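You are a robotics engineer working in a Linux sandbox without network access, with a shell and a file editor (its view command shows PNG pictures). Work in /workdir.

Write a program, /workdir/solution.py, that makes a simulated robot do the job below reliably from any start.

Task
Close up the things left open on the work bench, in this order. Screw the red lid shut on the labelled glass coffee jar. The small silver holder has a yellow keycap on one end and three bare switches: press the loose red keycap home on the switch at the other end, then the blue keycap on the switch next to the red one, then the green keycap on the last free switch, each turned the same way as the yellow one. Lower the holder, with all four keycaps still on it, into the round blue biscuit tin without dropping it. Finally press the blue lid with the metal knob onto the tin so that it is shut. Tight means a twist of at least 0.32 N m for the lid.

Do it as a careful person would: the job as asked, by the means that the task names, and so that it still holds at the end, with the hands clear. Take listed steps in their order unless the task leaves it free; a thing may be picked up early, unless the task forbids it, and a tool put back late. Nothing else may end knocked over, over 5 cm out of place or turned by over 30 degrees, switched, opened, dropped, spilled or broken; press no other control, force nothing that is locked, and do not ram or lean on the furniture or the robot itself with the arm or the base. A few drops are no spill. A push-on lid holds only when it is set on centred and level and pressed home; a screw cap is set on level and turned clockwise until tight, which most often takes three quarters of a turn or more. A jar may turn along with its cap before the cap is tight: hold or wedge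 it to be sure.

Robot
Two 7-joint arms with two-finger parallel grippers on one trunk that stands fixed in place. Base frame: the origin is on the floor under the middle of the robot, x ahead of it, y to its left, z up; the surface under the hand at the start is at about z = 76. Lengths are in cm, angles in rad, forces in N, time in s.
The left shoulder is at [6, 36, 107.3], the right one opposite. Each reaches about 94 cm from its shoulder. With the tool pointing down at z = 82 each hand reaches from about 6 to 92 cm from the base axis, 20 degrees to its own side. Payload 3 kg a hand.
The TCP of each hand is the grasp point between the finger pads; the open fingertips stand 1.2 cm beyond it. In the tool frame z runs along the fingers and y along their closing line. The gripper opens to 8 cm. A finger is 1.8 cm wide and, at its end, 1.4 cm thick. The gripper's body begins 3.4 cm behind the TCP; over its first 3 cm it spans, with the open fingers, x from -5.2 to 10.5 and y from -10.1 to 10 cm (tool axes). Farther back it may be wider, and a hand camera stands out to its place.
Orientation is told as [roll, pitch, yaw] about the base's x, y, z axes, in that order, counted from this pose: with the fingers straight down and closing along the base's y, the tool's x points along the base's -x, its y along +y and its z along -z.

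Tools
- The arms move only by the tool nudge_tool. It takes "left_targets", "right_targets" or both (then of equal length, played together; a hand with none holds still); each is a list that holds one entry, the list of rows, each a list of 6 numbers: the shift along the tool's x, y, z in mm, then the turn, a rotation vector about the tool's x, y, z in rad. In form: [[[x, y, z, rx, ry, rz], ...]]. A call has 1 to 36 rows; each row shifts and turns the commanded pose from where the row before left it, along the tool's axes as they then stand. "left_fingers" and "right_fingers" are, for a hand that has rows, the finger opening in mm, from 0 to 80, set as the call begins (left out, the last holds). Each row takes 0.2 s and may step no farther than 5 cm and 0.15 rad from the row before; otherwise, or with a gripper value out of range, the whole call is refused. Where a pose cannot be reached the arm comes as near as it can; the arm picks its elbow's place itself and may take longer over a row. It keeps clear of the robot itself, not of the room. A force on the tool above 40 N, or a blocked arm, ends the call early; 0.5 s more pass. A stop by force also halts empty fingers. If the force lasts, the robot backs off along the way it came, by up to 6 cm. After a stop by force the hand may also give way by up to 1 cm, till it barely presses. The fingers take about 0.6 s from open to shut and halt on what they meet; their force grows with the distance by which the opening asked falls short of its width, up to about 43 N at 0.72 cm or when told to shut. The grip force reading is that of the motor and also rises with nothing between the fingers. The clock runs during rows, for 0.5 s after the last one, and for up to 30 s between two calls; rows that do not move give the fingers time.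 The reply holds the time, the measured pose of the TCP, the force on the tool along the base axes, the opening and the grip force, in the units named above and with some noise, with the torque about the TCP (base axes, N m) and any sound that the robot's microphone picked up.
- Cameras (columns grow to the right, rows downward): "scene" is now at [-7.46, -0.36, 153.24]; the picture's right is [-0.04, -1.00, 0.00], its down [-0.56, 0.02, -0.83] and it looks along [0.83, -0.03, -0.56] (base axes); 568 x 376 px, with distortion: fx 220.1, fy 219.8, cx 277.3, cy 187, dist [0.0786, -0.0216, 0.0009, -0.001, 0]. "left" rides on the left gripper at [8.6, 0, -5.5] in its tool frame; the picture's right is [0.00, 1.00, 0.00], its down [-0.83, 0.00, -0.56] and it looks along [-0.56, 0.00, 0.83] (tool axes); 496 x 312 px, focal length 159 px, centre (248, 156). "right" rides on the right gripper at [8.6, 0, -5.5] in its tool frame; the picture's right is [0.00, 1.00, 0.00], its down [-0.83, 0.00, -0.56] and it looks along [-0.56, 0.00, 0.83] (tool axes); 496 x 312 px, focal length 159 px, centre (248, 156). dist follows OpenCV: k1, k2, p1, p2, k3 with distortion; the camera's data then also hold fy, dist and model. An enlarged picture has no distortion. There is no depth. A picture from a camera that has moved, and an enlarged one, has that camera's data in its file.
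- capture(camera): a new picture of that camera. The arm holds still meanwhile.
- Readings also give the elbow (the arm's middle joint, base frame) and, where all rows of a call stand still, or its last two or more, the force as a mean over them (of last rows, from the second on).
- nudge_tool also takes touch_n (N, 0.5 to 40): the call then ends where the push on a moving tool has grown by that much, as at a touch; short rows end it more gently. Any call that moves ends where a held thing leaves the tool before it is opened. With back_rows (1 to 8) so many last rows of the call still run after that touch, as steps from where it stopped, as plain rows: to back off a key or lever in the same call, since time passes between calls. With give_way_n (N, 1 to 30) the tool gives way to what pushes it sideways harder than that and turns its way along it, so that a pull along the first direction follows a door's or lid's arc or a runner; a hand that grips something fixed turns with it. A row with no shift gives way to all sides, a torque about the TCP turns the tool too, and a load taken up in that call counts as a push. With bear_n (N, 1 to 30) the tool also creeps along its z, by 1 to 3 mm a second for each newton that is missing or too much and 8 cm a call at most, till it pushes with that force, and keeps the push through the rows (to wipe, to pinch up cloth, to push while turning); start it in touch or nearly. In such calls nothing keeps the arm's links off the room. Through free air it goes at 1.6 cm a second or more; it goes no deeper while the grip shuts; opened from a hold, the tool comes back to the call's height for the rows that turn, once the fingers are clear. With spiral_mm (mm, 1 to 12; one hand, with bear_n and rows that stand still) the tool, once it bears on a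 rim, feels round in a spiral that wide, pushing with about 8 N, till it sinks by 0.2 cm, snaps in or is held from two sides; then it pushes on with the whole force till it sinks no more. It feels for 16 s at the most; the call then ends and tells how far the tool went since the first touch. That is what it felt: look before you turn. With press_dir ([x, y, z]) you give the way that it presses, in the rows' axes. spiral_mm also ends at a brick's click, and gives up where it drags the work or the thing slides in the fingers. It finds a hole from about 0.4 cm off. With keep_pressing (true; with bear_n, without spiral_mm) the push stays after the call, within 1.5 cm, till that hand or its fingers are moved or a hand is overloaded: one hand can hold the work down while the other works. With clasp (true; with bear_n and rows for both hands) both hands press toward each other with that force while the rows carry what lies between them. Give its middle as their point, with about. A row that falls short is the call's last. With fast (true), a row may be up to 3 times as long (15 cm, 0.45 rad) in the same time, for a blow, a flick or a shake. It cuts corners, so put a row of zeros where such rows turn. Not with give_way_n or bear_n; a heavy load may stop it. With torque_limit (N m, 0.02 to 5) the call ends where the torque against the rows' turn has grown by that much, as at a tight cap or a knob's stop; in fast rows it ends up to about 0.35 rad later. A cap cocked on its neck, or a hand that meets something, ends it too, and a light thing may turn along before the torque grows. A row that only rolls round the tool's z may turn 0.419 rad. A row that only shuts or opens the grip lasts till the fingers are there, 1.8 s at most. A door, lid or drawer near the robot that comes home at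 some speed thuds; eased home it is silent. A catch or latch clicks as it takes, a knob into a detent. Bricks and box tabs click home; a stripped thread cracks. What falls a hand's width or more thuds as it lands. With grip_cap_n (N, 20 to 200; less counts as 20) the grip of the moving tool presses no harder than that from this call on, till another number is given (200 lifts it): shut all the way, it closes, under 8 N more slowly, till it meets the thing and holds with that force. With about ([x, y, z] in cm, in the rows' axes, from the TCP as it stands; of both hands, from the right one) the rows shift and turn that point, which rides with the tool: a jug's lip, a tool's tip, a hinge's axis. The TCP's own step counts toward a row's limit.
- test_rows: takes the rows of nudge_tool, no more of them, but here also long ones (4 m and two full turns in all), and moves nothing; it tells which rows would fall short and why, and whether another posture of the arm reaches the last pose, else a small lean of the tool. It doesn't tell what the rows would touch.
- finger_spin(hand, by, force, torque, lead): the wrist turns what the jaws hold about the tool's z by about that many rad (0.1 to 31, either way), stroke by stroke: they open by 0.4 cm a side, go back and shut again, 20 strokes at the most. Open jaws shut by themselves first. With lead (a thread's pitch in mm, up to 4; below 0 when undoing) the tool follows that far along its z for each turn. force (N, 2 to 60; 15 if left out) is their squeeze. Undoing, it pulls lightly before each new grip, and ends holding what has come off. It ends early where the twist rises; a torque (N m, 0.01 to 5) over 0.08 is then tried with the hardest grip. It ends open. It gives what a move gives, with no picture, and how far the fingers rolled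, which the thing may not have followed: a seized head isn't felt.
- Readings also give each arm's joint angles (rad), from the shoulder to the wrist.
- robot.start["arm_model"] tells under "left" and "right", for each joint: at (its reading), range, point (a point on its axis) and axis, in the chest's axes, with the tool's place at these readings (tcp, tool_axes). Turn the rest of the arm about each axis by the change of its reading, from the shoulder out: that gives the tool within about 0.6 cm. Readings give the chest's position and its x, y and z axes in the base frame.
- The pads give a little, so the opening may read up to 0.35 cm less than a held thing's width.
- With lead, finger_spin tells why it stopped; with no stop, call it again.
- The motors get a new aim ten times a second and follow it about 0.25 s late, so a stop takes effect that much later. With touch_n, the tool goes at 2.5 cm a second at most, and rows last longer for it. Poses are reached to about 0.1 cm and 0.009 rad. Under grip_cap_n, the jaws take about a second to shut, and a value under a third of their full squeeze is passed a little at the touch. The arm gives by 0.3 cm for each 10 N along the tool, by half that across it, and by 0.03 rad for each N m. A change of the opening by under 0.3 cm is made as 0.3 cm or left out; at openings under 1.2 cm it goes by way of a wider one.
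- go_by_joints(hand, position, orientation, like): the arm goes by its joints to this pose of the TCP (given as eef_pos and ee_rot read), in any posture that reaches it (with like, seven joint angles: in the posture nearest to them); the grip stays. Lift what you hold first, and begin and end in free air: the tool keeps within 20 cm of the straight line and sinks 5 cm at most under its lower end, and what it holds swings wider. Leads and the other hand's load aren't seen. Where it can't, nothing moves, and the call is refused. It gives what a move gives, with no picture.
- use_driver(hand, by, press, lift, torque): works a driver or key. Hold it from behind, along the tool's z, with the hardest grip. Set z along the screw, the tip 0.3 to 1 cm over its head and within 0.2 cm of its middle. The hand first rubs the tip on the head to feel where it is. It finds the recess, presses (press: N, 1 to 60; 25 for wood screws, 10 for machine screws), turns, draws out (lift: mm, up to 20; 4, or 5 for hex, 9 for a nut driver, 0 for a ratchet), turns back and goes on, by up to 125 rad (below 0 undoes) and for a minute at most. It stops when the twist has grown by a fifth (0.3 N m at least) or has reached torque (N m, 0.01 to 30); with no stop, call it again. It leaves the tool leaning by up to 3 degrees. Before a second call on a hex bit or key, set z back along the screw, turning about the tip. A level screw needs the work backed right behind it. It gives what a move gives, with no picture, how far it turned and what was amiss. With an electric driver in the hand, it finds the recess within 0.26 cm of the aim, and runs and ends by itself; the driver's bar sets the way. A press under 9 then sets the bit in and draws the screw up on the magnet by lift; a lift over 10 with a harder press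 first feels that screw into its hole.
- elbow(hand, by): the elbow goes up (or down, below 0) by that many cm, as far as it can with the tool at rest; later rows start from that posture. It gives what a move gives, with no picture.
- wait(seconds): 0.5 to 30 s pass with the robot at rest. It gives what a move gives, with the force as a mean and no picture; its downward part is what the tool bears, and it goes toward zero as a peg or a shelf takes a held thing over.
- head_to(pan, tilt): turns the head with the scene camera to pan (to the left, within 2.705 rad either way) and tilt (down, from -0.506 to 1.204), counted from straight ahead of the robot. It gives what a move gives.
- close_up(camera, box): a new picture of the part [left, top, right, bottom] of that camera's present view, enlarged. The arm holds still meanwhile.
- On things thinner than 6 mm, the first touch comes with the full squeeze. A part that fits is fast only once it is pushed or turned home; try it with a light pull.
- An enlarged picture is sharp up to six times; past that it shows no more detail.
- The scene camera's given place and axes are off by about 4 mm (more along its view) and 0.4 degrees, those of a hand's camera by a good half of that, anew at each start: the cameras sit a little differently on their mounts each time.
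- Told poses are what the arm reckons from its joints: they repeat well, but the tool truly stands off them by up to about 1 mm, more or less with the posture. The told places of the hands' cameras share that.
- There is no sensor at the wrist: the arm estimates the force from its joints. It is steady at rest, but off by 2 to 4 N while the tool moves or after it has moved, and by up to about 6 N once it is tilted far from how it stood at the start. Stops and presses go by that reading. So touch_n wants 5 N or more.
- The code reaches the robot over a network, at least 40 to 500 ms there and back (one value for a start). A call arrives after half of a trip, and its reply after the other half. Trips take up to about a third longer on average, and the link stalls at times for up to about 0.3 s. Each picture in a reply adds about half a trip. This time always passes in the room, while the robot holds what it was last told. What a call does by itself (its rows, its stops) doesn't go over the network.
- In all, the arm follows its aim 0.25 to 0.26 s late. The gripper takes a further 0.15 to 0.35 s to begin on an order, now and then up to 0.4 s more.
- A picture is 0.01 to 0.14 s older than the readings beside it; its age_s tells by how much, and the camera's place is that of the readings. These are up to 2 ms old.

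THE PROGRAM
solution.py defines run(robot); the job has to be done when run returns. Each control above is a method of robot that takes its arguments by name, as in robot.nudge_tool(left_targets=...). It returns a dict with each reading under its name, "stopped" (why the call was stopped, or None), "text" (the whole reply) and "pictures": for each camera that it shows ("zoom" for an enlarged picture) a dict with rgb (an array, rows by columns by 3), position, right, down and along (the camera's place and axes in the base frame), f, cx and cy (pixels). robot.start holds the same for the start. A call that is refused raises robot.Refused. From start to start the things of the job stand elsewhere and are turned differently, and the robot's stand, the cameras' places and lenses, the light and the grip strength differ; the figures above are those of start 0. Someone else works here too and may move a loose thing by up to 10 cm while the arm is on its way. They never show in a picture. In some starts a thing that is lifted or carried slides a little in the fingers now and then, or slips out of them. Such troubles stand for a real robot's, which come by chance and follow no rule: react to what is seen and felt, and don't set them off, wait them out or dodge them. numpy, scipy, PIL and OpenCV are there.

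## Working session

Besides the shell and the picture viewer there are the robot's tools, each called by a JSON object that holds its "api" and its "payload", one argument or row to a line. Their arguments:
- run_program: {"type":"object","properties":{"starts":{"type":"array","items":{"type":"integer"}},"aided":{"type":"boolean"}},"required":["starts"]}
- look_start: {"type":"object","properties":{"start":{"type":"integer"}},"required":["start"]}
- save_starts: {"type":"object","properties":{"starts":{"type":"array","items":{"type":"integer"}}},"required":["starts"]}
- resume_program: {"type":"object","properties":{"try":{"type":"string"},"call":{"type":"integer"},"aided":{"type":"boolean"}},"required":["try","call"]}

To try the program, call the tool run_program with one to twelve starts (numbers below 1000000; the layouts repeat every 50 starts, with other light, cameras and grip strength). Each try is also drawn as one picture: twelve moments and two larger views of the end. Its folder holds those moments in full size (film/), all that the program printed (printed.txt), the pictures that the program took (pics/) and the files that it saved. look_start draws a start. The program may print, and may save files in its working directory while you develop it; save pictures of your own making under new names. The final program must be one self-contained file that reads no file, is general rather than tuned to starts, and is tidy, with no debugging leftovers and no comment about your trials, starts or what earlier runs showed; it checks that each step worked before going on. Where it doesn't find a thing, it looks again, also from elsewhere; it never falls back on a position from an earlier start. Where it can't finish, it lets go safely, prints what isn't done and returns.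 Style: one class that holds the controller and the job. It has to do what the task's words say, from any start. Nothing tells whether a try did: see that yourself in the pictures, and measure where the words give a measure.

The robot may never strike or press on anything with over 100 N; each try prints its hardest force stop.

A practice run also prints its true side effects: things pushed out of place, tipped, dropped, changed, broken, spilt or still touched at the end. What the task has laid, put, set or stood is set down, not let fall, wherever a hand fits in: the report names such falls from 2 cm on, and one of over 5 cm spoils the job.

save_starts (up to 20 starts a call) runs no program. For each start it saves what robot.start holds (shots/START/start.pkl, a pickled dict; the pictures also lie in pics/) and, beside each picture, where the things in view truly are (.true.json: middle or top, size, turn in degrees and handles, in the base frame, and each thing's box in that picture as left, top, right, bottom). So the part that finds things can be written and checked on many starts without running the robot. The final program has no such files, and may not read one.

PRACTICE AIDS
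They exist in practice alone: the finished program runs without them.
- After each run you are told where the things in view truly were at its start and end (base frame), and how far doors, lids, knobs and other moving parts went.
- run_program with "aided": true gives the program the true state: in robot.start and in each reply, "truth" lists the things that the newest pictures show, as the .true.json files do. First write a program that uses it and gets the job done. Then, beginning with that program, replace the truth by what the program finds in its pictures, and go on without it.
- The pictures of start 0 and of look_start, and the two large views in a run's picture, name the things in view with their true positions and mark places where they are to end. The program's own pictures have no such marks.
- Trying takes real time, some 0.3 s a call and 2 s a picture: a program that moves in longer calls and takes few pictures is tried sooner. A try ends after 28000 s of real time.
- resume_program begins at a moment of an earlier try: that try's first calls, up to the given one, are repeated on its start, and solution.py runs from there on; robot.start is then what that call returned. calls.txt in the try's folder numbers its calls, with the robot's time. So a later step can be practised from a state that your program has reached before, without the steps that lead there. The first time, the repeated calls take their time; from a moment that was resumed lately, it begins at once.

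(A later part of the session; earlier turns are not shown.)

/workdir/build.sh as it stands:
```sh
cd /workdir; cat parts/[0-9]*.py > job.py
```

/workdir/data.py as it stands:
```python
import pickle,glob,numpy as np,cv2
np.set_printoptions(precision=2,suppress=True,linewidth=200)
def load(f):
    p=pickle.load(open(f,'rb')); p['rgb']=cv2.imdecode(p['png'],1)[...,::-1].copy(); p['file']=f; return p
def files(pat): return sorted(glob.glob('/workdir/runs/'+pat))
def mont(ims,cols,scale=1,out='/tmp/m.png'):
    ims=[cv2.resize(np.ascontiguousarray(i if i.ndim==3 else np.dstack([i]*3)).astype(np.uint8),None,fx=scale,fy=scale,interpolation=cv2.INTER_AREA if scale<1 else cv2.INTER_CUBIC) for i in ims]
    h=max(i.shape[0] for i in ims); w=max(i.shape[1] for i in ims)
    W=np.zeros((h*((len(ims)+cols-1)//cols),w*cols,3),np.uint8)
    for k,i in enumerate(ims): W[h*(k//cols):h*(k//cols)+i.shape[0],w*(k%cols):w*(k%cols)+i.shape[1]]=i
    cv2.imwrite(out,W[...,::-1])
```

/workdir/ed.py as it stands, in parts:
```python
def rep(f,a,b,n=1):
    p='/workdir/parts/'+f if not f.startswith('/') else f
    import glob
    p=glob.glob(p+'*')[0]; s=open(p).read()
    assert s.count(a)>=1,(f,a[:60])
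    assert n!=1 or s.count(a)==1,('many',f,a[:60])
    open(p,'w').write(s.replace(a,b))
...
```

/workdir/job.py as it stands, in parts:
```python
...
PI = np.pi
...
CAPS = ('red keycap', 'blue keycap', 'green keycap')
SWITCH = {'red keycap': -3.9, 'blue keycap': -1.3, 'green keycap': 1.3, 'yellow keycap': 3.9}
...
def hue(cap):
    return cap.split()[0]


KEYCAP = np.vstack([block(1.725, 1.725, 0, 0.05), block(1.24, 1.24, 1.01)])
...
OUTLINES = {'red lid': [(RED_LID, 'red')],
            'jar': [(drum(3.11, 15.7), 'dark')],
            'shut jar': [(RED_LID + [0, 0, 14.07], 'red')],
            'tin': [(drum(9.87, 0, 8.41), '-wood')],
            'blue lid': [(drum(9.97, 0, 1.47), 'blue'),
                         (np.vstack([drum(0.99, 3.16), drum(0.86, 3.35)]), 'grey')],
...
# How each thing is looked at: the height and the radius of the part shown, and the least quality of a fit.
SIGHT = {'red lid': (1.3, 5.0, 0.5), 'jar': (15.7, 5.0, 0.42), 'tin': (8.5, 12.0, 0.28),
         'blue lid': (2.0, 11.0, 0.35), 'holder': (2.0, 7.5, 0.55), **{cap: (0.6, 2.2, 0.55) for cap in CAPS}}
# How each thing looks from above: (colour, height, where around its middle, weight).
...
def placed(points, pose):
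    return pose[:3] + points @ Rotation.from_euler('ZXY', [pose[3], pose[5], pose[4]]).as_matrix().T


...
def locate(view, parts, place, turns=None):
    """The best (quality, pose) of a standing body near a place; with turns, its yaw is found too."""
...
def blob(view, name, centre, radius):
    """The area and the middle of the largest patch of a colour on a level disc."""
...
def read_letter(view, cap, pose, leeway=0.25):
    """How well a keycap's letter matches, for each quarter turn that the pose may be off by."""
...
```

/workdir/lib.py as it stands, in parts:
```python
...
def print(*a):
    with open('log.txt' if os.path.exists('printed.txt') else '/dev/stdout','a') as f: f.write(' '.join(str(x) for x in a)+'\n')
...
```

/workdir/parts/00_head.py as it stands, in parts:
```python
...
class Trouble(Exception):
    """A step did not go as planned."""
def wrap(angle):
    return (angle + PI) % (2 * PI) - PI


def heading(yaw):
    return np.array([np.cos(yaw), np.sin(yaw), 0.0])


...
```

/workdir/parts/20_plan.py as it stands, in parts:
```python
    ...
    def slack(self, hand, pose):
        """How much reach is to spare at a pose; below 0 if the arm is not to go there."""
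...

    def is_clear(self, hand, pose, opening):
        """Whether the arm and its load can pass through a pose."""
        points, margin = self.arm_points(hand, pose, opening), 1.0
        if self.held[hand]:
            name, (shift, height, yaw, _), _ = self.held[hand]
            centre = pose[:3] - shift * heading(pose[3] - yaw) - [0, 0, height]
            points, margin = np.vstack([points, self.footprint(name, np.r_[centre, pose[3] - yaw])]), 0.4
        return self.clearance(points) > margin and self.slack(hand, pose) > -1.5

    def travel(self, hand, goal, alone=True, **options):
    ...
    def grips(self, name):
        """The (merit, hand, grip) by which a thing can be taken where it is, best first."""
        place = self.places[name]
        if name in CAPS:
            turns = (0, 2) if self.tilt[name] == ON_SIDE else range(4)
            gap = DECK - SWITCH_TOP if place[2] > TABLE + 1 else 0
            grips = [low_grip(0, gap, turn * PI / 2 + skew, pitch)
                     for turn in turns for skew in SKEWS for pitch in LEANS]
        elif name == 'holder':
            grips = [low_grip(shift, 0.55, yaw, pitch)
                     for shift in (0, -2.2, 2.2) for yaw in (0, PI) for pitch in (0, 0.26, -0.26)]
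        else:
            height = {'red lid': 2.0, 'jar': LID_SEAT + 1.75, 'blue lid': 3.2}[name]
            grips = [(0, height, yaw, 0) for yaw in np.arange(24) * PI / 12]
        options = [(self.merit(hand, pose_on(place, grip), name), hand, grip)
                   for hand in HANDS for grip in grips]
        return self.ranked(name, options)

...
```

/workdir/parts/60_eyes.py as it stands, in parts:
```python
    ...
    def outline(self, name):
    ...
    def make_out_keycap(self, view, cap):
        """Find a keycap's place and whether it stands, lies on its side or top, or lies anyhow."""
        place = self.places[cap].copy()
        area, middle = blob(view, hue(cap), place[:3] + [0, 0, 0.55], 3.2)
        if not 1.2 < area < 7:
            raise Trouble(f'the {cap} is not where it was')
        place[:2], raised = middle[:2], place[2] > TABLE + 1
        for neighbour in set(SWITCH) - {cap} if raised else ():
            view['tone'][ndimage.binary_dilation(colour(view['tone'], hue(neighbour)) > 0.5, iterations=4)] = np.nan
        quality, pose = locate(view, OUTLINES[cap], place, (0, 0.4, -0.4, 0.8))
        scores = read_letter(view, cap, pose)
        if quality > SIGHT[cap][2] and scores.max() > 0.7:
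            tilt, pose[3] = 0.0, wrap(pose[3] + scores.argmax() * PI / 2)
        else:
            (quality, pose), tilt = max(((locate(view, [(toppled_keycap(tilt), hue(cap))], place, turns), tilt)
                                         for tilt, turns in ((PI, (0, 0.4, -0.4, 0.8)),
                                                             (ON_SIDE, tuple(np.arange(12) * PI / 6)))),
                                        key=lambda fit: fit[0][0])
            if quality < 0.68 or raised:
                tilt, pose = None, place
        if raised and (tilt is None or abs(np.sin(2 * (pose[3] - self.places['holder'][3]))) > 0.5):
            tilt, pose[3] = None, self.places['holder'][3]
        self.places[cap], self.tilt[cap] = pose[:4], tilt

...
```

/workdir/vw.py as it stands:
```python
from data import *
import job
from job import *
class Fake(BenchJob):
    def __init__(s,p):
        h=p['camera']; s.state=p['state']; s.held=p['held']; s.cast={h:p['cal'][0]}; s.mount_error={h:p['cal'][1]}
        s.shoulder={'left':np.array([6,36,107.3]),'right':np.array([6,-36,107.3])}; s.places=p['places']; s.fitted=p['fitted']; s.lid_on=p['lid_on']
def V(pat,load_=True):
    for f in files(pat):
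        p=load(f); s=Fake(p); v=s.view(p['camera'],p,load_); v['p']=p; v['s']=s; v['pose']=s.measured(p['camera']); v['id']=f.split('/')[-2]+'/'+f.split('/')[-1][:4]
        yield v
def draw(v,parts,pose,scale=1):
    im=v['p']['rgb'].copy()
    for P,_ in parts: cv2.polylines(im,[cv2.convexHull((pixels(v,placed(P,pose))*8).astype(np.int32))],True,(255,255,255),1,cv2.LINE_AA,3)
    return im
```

```bash
cd /workdir; cat > ev10.py <<'E'
from vw import *
import sys
R=[]
fs=[f for f in files('03[678]*/p*keycap.pkl') if 'held' not in f]
fs=fs[int(sys.argv[1])::6]
for f in fs:
  for v in V(f.split('runs/')[1]):
    p=v['p']; cap=p['tag']; place=p['places'][cap].copy()
    if place[2]>77: continue
    area,mid=blob(v,hue(cap),place[:3]+[0,0,.55],3.2)
    if area<1.2: continue
    place[:2]=mid[:2]; t=p['truth'].get(cap)
    row=[CAPS.index(cap),v['pose'][4]]
    for name in (hue(cap),'-wood'):
        q,pose=locate(v,[(KEYCAP,name)],place,(0,.4,-.4,.8))
        sc=read_letter(v,cap,pose)
        e=np.linalg.norm(pose[:2]-t['centre'][:2]) if t else np.nan
        ey=wrap(pose[3]+sc.argmax()*PI/2-np.radians(t['yaw'])) if t else np.nan
        row+=[q,sc.max(),e,ey]
    R.append(row)
    if min(row[2],row[6])<.7 or min(row[3],row[7])<.85: print(v['id'],np.array(row),flush=True)
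pickle.dump(np.array(R),open('/tmp/ev10_%s.pkl'%sys.argv[1],'wb'))
E
time (python3 ev10.py 0 > /tmp/a0 & python3 ev10.py 3 > /tmp/a3; wait); cat /tmp/a0 /tmp/a3 | head -50; python3 -c "
from data import *
R=np.vstack([pickle.load(open('/tmp/ev10_%d.pkl'%i,'rb')) for i in (0,3)])
for c in range(3):
  r=R[R[:,0]==c]; print(c,len(r))
  for o in (2,6): print('  q',np.percentile(r[:,o],[0,5,50]),'L',np.percentile(r[:,o+1],[0,5,50]),'e',np.nanpercentile(r[:,o+2],[50,95,100]),'yaw',np.nanpercentile(abs(r[:,o+3]),[50,95,100]))
"
```

```text
036_start1/p115 [0.   0.   0.95 0.96 0.05 0.01 0.55 0.94 0.11 0.01]
036_start25/p148 [ 0.    0.01  0.95  0.97  0.07  0.    0.62  0.95  0.09 -0.  ]
037_start12/p183 [ 2.    0.6   0.62  0.93  0.1   0.    0.66  0.92  0.09 -0.  ]
037_start13/p101 [0.   0.   0.97 0.97 0.1  0.   0.69 0.95 0.13 0.01]
037_start18/p122 [ 0.   -0.    0.81  0.98  0.07 -0.01  0.61  0.92  0.13 -0.01]
037_start19/p099 [ 0.    0.    0.83  0.98  0.11 -0.01  0.58  0.94  0.14 -0.02]
037_start27/p130 [ 0.   -0.    0.94  0.95  0.2   0.    0.64  0.95  0.2  -0.01]
038_start1005/p247 [1.   0.   0.8  0.97  nan  nan 0.53 0.95  nan  nan]
038_start1005/p393 [2.   0.   0.83 0.94  nan  nan 0.56 0.93  nan  nan]
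038_start1005/p438 [2.   0.01 0.8  0.93  nan  nan 0.55 0.9   nan  nan]
038_start20016/p311 [2.   0.6  0.62 0.66  nan  nan 0.73 0.94  nan  nan]
038_start20016/p329 [2.   0.6  0.62 0.69  nan  nan 0.72 0.94  nan  nan]
038_start20016/p466 [2.   0.6  0.62 0.66  nan  nan 0.73 0.94  nan  nan]
038_start20016/p484 [2.   0.6  0.64 0.69  nan  nan 0.7  0.93  nan  nan]
038_start28/p194 [2.   0.6  0.53 0.85  nan  nan 0.77 0.93  nan  nan]
036_start17/p228 [ 2.   -0.4   0.62  0.92  0.19 -0.01  0.97  0.95  0.21 -0.01]
036_start25/p121 [ 0.   -0.    0.78  0.94  0.12 -0.01  0.62  0.95  0.1  -0.05]
036_start25/p165 [ 0.   -0.    0.92  0.97  0.15 -0.    0.66  0.95  0.15 -0.  ]
036_start6/p209 [ 2.    0.    0.75  0.9   0.14  0.01  0.66  0.91  0.12 -0.01]
036_start7/p143 [ 1.    0.    0.83  0.96  0.1  -0.01  0.64  0.94  0.13 -0.01]
037_start16/p250 [ 2.   -0.    0.83  0.95  0.    0.    0.53  0.94  0.03  0.01]
037_start20/p152 [ 1.   -0.    0.95  0.96  0.18 -0.01  0.66  0.91  0.23  0.01]
037_start22/p116 [ 0.   -0.01  0.94  0.97  0.1   0.    0.62  0.95  0.12 -0.01]
037_start24/p098 [ 0.    0.    0.83  0.98  0.07 -0.01  0.69  0.95  0.05 -0.01]
037_start26/p112 [ 0.   -0.    0.7   0.97  0.05 -0.01  0.62  0.93  0.07 -0.01]
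037_start27/p158 [ 0.   -0.    0.92  0.96  0.21  0.    0.64  0.95  0.2  -0.  ]
037_start8/p180 [ 2.    0.6   0.8   0.93  0.11 -0.    0.55  0.9   0.13  0.  ]
037_start9/p153 [ 0.    0.    0.92  0.97  0.11  0.01  0.64  0.95  0.13 -0.01]
037_start9/p209 [ 2.    0.6   0.59  0.9   0.05 -0.02  0.8   0.94  0.03 -0.  ]
038_start1005/p100 [ 0.   -0.    0.86  0.98   nan   nan  0.5   0.92   nan   nan]
038_start1005/p159 [ 0.   -0.    0.84  0.97   nan   nan  0.69  0.94   nan   nan]
038_start1005/p232 [ 1.   -0.    0.94  0.97   nan   nan  0.59  0.94   nan   nan]
038_start1005/p367 [2.   0.   0.98 0.96  nan  nan 0.53 0.93  nan  nan]
038_start1005/p409 [2.   0.   0.81 0.94  nan  nan 0.56 0.93  nan  nan]
038_start102/p109 [0.   0.   0.8  0.94  nan  nan 0.56 0.96  nan  nan]
038_start163/p105 [ 0.   -0.    0.84  0.97   nan   nan  0.58  0.94   nan   nan]
038_start20016/p253 [2.   0.6  0.62 0.65  nan  nan 0.73 0.94  nan  nan]
038_start20016/p271 [2.   0.6  0.64 0.67  nan  nan 0.77 0.93  nan  nan]
038_start20016/p388 [2.   0.6  0.62 0.67  nan  nan 0.72 0.94  nan  nan]
038_start20016/p406 [2.   0.6  0.62 0.69  nan  nan 0.72 0.93  nan  nan]
038_start28/p176 [2.   0.6  0.55 0.89  nan  nan 0.67 0.93  nan  nan]
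038_start29/p134 [0.   0.   0.91 0.97  nan  nan 0.5  0.94  nan  nan]
038_start29/p223 [2.   0.   0.66 0.95  nan  nan 0.55 0.92  nan  nan]
038_start300009/p226 [2.   0.6  0.5  0.82  nan  nan 0.8  0.93  nan  nan]
038_start57/p137 [0.   0.   0.94 0.95  nan  nan 0.62 0.94  nan  nan]
0 53
  q [0.7  0.79 0.92] L [0.94 0.95 0.97] e [0.1  0.19 0.21] yaw [0.01 0.01 0.01]
  q [0.5  0.56 0.72] L [0.92 0.93 0.95] e [0.12 0.21 0.22] yaw [0.01 0.02 0.05]
1 36
  q [0.8  0.89 0.97] L [0.94 0.94 0.96] e [0.1  0.18 0.2 ] yaw [0.   0.01 0.01]
  q [0.53 0.63 0.78] L [0.91 0.94 0.96] e [0.1  0.17 0.23] yaw [0.   0.01 0.01]
2 118
  q [0.5  0.62 0.84] L [0.65 0.69 0.96] e [0.11 0.19 0.21] yaw [0.01 0.01 0.02]
  q [0.53 0.56 0.86] L [0.88 0.92 0.95] e [0.12 0.21 0.21] yaw [0.01 0.02 0.03]
real	0m57.908s
user	1m36.869s
sys	0m0.604s
```

```bash
cd /workdir; cat ed.py; for n in holder tin jar "blue lid" "red lid"; do echo "$n"; grep -h -A1 "close_up [a-z]* $n\$" runs/03[678]*/log.txt | grep -o "locate Q [0-9.]*" | cut -c10- | sort -n | awk '{a[NR]=$1} END{for(i=1;i<=12;i++) printf "%s ",a[i]; print "... med",a[int(NR/2)],"n",NR}'; done; grep -h -A3 "close_up [a-z]* [a-z]* keycap\$" runs/03[2-5]*/log.txt | grep -A1 "locate Q" | paste - - - | sed 's/  */ /g' | awk '{q=$3; m=0; for(i=1;i<=NF;i++) if($i=="read_letter"){for(j=i+1;j<=i+5;j++){x=$j; gsub(/[][]/,"",x); if(x+0>m && x+0<=1) m=x+0}}; if(m<0.8) print q,m}' | head -40 | tr '\n' ';'
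```

```text
def rep(f,a,b,n=1):
    p='/workdir/parts/'+f if not f.startswith('/') else f
    import glob
    p=glob.glob(p+'*')[0]; s=open(p).read()
    assert s.count(a)>=1,(f,a[:60])
    assert n!=1 or s.count(a)==1,('many',f,a[:60])
    open(p,'w').write(s.replace(a,b))
def cut(f,a,b,new):
    import glob
    p=glob.glob('/workdir/parts/'+f+'*')[0]; s=open(p).read()
    i=s.index(a); j=s.index(b,i) if b else len(s)
    open(p,'w').write(s[:i]+new+s[j:])
holder
0.55 0.55 0.57 0.58 0.59 0.61 0.62 0.63 0.63 0.64 0.65 0.65 ... med 0.81 n 188
tin
0.45 0.45 0.47 0.47 0.48 0.48 0.49 0.49 0.50 0.51 0.51 0.53 ... med 0.81 n 121
jar
0.44 0.44 0.45 0.45 0.48 0.48 0.50 0.50 0.53 0.56 0.56 0.58 ... med 0.83 n 160
blue lid
0.46 0.69 0.76 0.82 0.82 0.82 0.83 0.84 0.84 0.90 0.93 0.94 ... med 0.96 n 30
red lid
0.72 0.81 0.81 0.83 0.84 0.84 0.86 0.88 0.88 0.89 0.91 0.91 ... med 0.92 n 36
0.50 0.23;0.55 0.11;0.56 0.11;0.56 0.04;0.55 0;0.55 0.1;0.55 0.08;0.48 0.18;0.44 0.12;0.44 0.07;0.56 0.09;0.53 0.29;0.41 0.04;0.67 0.06;0.67 0.01;0.67 0.05;0.44 0;0.45 0;0.52 0;0.52 0;0.50 0;0.59 0;0.56 0.05;0.53 0;0.55 0.03;0.55 0.18;0.39 0.04;0.53 0.04;
```

```bash
cd /workdir; cat > ev11.py <<'E'
from vw import *
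import sys
rng=np.random.default_rng(0)
for name in sys.argv[1:]:
    fs=files('03[678]*/p*_z_%s.pkl'%name.replace(' ',''))
    fs=[fs[i] for i in rng.permutation(len(fs))[:28]]
    out=[]
    for f in fs:
      for v in V(f.split('runs/')[1]):
        s=v['s']; parts=s.outline(name); T=(0,.1,-.1) if name=='holder' else None
        q0,p0=locate(v,parts,s.places[name],T)
        for d in (1.5,2.5,4):
            pl=p0[:4].copy(); pl[:3]+=d*heading(rng.uniform(0,7))
            q,p=locate(v,parts,pl,T)
            out.append((q0,d,q,np.linalg.norm(p[:2]-p0[:2])))
    o=np.array(out); w=o[o[:,3]>.3]
    print(name,'good',np.sort(o[::3,0])[:5],'recovered by d',[(o[o[:,1]==d][:,3]<.3).mean().round(2) for d in (1.5,2.5,4)],'wrong q top',np.sort(w[:,2])[::-1][:10],flush=True)
E
time (python3 ev11.py holder "red lid" > /tmp/a0 & python3 ev11.py jar tin "blue lid" > /tmp/a3; wait); cat /tmp/a0 /tmp/a3
```

```text
holder good [0.58 0.64 0.67 0.69 0.73] recovered by d [np.float64(0.82), np.float64(0.0), np.float64(0.0)] wrong q top [0.58 0.57 0.5  0.46 0.46 0.46 0.45 0.45 0.45 0.45]
red lid good [0.81 0.81 0.83 0.84 0.86] recovered by d [np.float64(1.0), np.float64(0.82), np.float64(0.0)] wrong q top [0.25 0.2  0.19 0.17 0.16 0.16 0.14 0.14 0.14 0.14]
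jar good [0.5  0.53 0.58 0.64 0.66] recovered by d [np.float64(0.5), np.float64(0.39), np.float64(0.04)] wrong q top [0.41 0.28 0.26 0.26 0.25 0.25 0.23 0.23 0.23 0.22]
tin good [0.45 0.49 0.53 0.54 0.65] recovered by d [np.float64(0.96), np.float64(0.96), np.float64(0.68)] wrong q top [0.34 0.24 0.16 0.14 0.12 0.11 0.08 0.06 0.06 0.06]
blue lid good [0.46 0.69 0.76 0.82 0.82] recovered by d [np.float64(1.0), np.float64(1.0), np.float64(1.0)] wrong q top []
real	2m16.685s
user	2m47.998s
sys	0m0.795s
```

```bash
cd /workdir; cat > /tmp/e.py <<'E'
import sys; sys.path.insert(0,'/workdir')
from ed import *
rep('05',"""SIGHT = {'red lid': (1.3, 5.0, 0.5), 'jar': (15.7, 5.0, 0.42), 'tin': (8.5, 12.0, 0.28),
         'blue lid': (2.0, 11.0, 0.35), 'holder': (2.0, 7.5, 0.55), **{cap: (0.6, 2.2, 0.55) for cap in CAPS}}""",
"""SIGHT = {'red lid': (1.3, 5.0, 0.5), 'jar': (15.7, 5.0, 0.36), 'tin': (8.5, 12.0, 0.33),
         'blue lid': (2.0, 11.0, 0.33), 'holder': (2.0, 7.5, 0.44), **{cap: (0.6, 2.2, 0.45) for cap in CAPS}}""")
rep('60',"""        if name == 'holder':
            quality *= any(blob(view, hue(cap), placed(np.array([SWITCH[cap], 0, 2.6]), pose), 0.9)[0] > 0.3
                           for cap in ('yellow keycap', *self.fitted))
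        if quality < least:
            raise Trouble(f'the {name} is not where it was')
        self.places[name] = pose[:4]
        return view
""","""        if quality < least or name == 'holder' and not self.shows_a_keycap(view, pose):
            raise Trouble(f'the {name} is not where it was')
        self.places[name] = pose[:4]
        return view

    def shows_a_keycap(self, view, holder):
        \"\"\"Whether one of the fitted keycaps is where a holder at this pose would have it.\"\"\"
        for cap in ('yellow keycap', *self.fitted):
            spot = placed(np.array([SWITCH[cap], 0, 2.6]), holder)
            area, middle = blob(view, hue(cap), spot, 1.8)
            if area > 0.4 and np.linalg.norm(middle - spot) < 0.75:
                return True
        return False
""")
rep('60',"""        quality, pose = locate(view, OUTLINES[cap], place, (0, 0.4, -0.4, 0.8))
""","""        quality, pose = max((locate(view, [(KEYCAP, name)], place, (0, 0.4, -0.4, 0.8))
                             for name in ([hue(cap)] if raised else [hue(cap), '-wood'])), key=lambda fit: fit[0])
""")
rep('20',"""    def is_clear(self, hand, pose, opening):
        \"\"\"Whether the arm and its load can pass through a pose.\"\"\"
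""","""    def is_clear(self, hand, pose, opening):
        \"\"\"Whether the arm and its load can pass through a pose.\"\"\"
        least_slack = min(-1.5, self.slack(hand, self.aim[hand]) - 1)
""")
rep('20',"self.slack(hand, pose) > -1.5\n","self.slack(hand, pose) > least_slack\n")
E
python3 /tmp/e.py; sh build.sh; cat > ev12.py <<'E'
from vw import *
for f in files('03[678]*/p*_z_holder.pkl'):
  for v in V(f.split('runs/')[1]):
    s=v['s']; pose=np.r_[s.places['holder'],0,0]
    r=[]
    for cap in ('yellow keycap',*s.fitted):
        spot=placed(np.array([SWITCH[cap],0,2.6]),pose); a,m=blob(v,hue(cap),spot,1.8); r.append((round(a,1),round(np.linalg.norm(m-spot),2)))
    if not any(a>.8 and d<.5 for a,d in r): print(v['id'],v['p']['chain'],[(float(a),float(d)) for a,d in r])
E
python3 ev12.py
```

```text
036_start1/p055 ['look', 'inspect', 'survey'] [(3.2, 0.62)]
036_start17/p054 ['look', 'inspect', 'survey'] [(2.4, 0.81)]
036_start18/p055 ['look', 'inspect', 'survey'] [(2.7, 0.54)]
036_start21/p100 ['look', 'fetch', 'relocate'] [(3.5, 0.52)]
036_start23/p053 ['look', 'inspect', 'survey'] [(3.1, 0.62)]
036_start23/p241 ['look', 'hover_over_switch', 'put_on_switch'] [(3.4, 0.52)]
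036_start4/p055 ['look', 'inspect', 'survey'] [(3.3, 0.62)]
036_start5/p280 ['look', 'hover_over_switch', 'put_on_switch'] [(0.4, 0.83), (3.6, 0.68)]
036_start8/p055 ['look', 'inspect', 'survey'] [(3.3, 0.63)]
037_start12/p056 ['look', 'inspect', 'survey'] [(3.2, 0.54)]
037_start13/p055 ['look', 'inspect', 'survey'] [(3.4, 0.59)]
037_start16/p056 ['look', 'inspect', 'survey'] [(2.4, 0.53)]
037_start18/p059 ['look', 'inspect', 'survey'] [(2.7, 0.81)]
037_start20/p057 ['look', 'inspect', 'survey'] [(3.1, 0.73)]
037_start22/p055 ['look', 'inspect', 'survey'] [(3.1, 0.65)]
037_start24/p058 ['look', 'inspect', 'survey'] [(3.2, 0.73)]
037_start26/p057 ['look', 'inspect', 'survey'] [(3.1, 0.56)]
037_start9/p056 ['look', 'inspect', 'survey'] [(3.2, 0.58)]
038_start1005/p058 ['look', 'inspect', 'survey'] [(3.2, 0.71)]
038_start20016/p056 ['look', 'inspect', 'survey'] [(2.5, 0.87)]
038_start28/p057 ['look', 'inspect', 'survey'] [(3.3, 0.63)]
038_start28/p114 ['look', 'relocate', 'arrange_holder'] [(2.6, 0.51)]
038_start29/p056 ['look', 'inspect', 'survey'] [(2.8, 0.52)]
```

```bash
cd /workdir; sed -i "s/s=v\['s'\]; pose=np.r_\[s.places\['holder'\],0,0\]/s=v['s']; q,pose=locate(v,s.outline('holder'),s.places['holder'],(0,.1,-.1))/" ev12.py; time python3 ev12.py; python3 -c "
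from data import *
mont([load(f)['rgb'] for f in files('036_start5/p280*')+files('036_start23/p241*')],2,1.2)"
```

```text
036_start17/p120 ['look', 'relocate', 'arrange_holder'] [(2.2, 0.51)]
real	1m45.968s
user	1m42.623s
sys	0m0.517s
```

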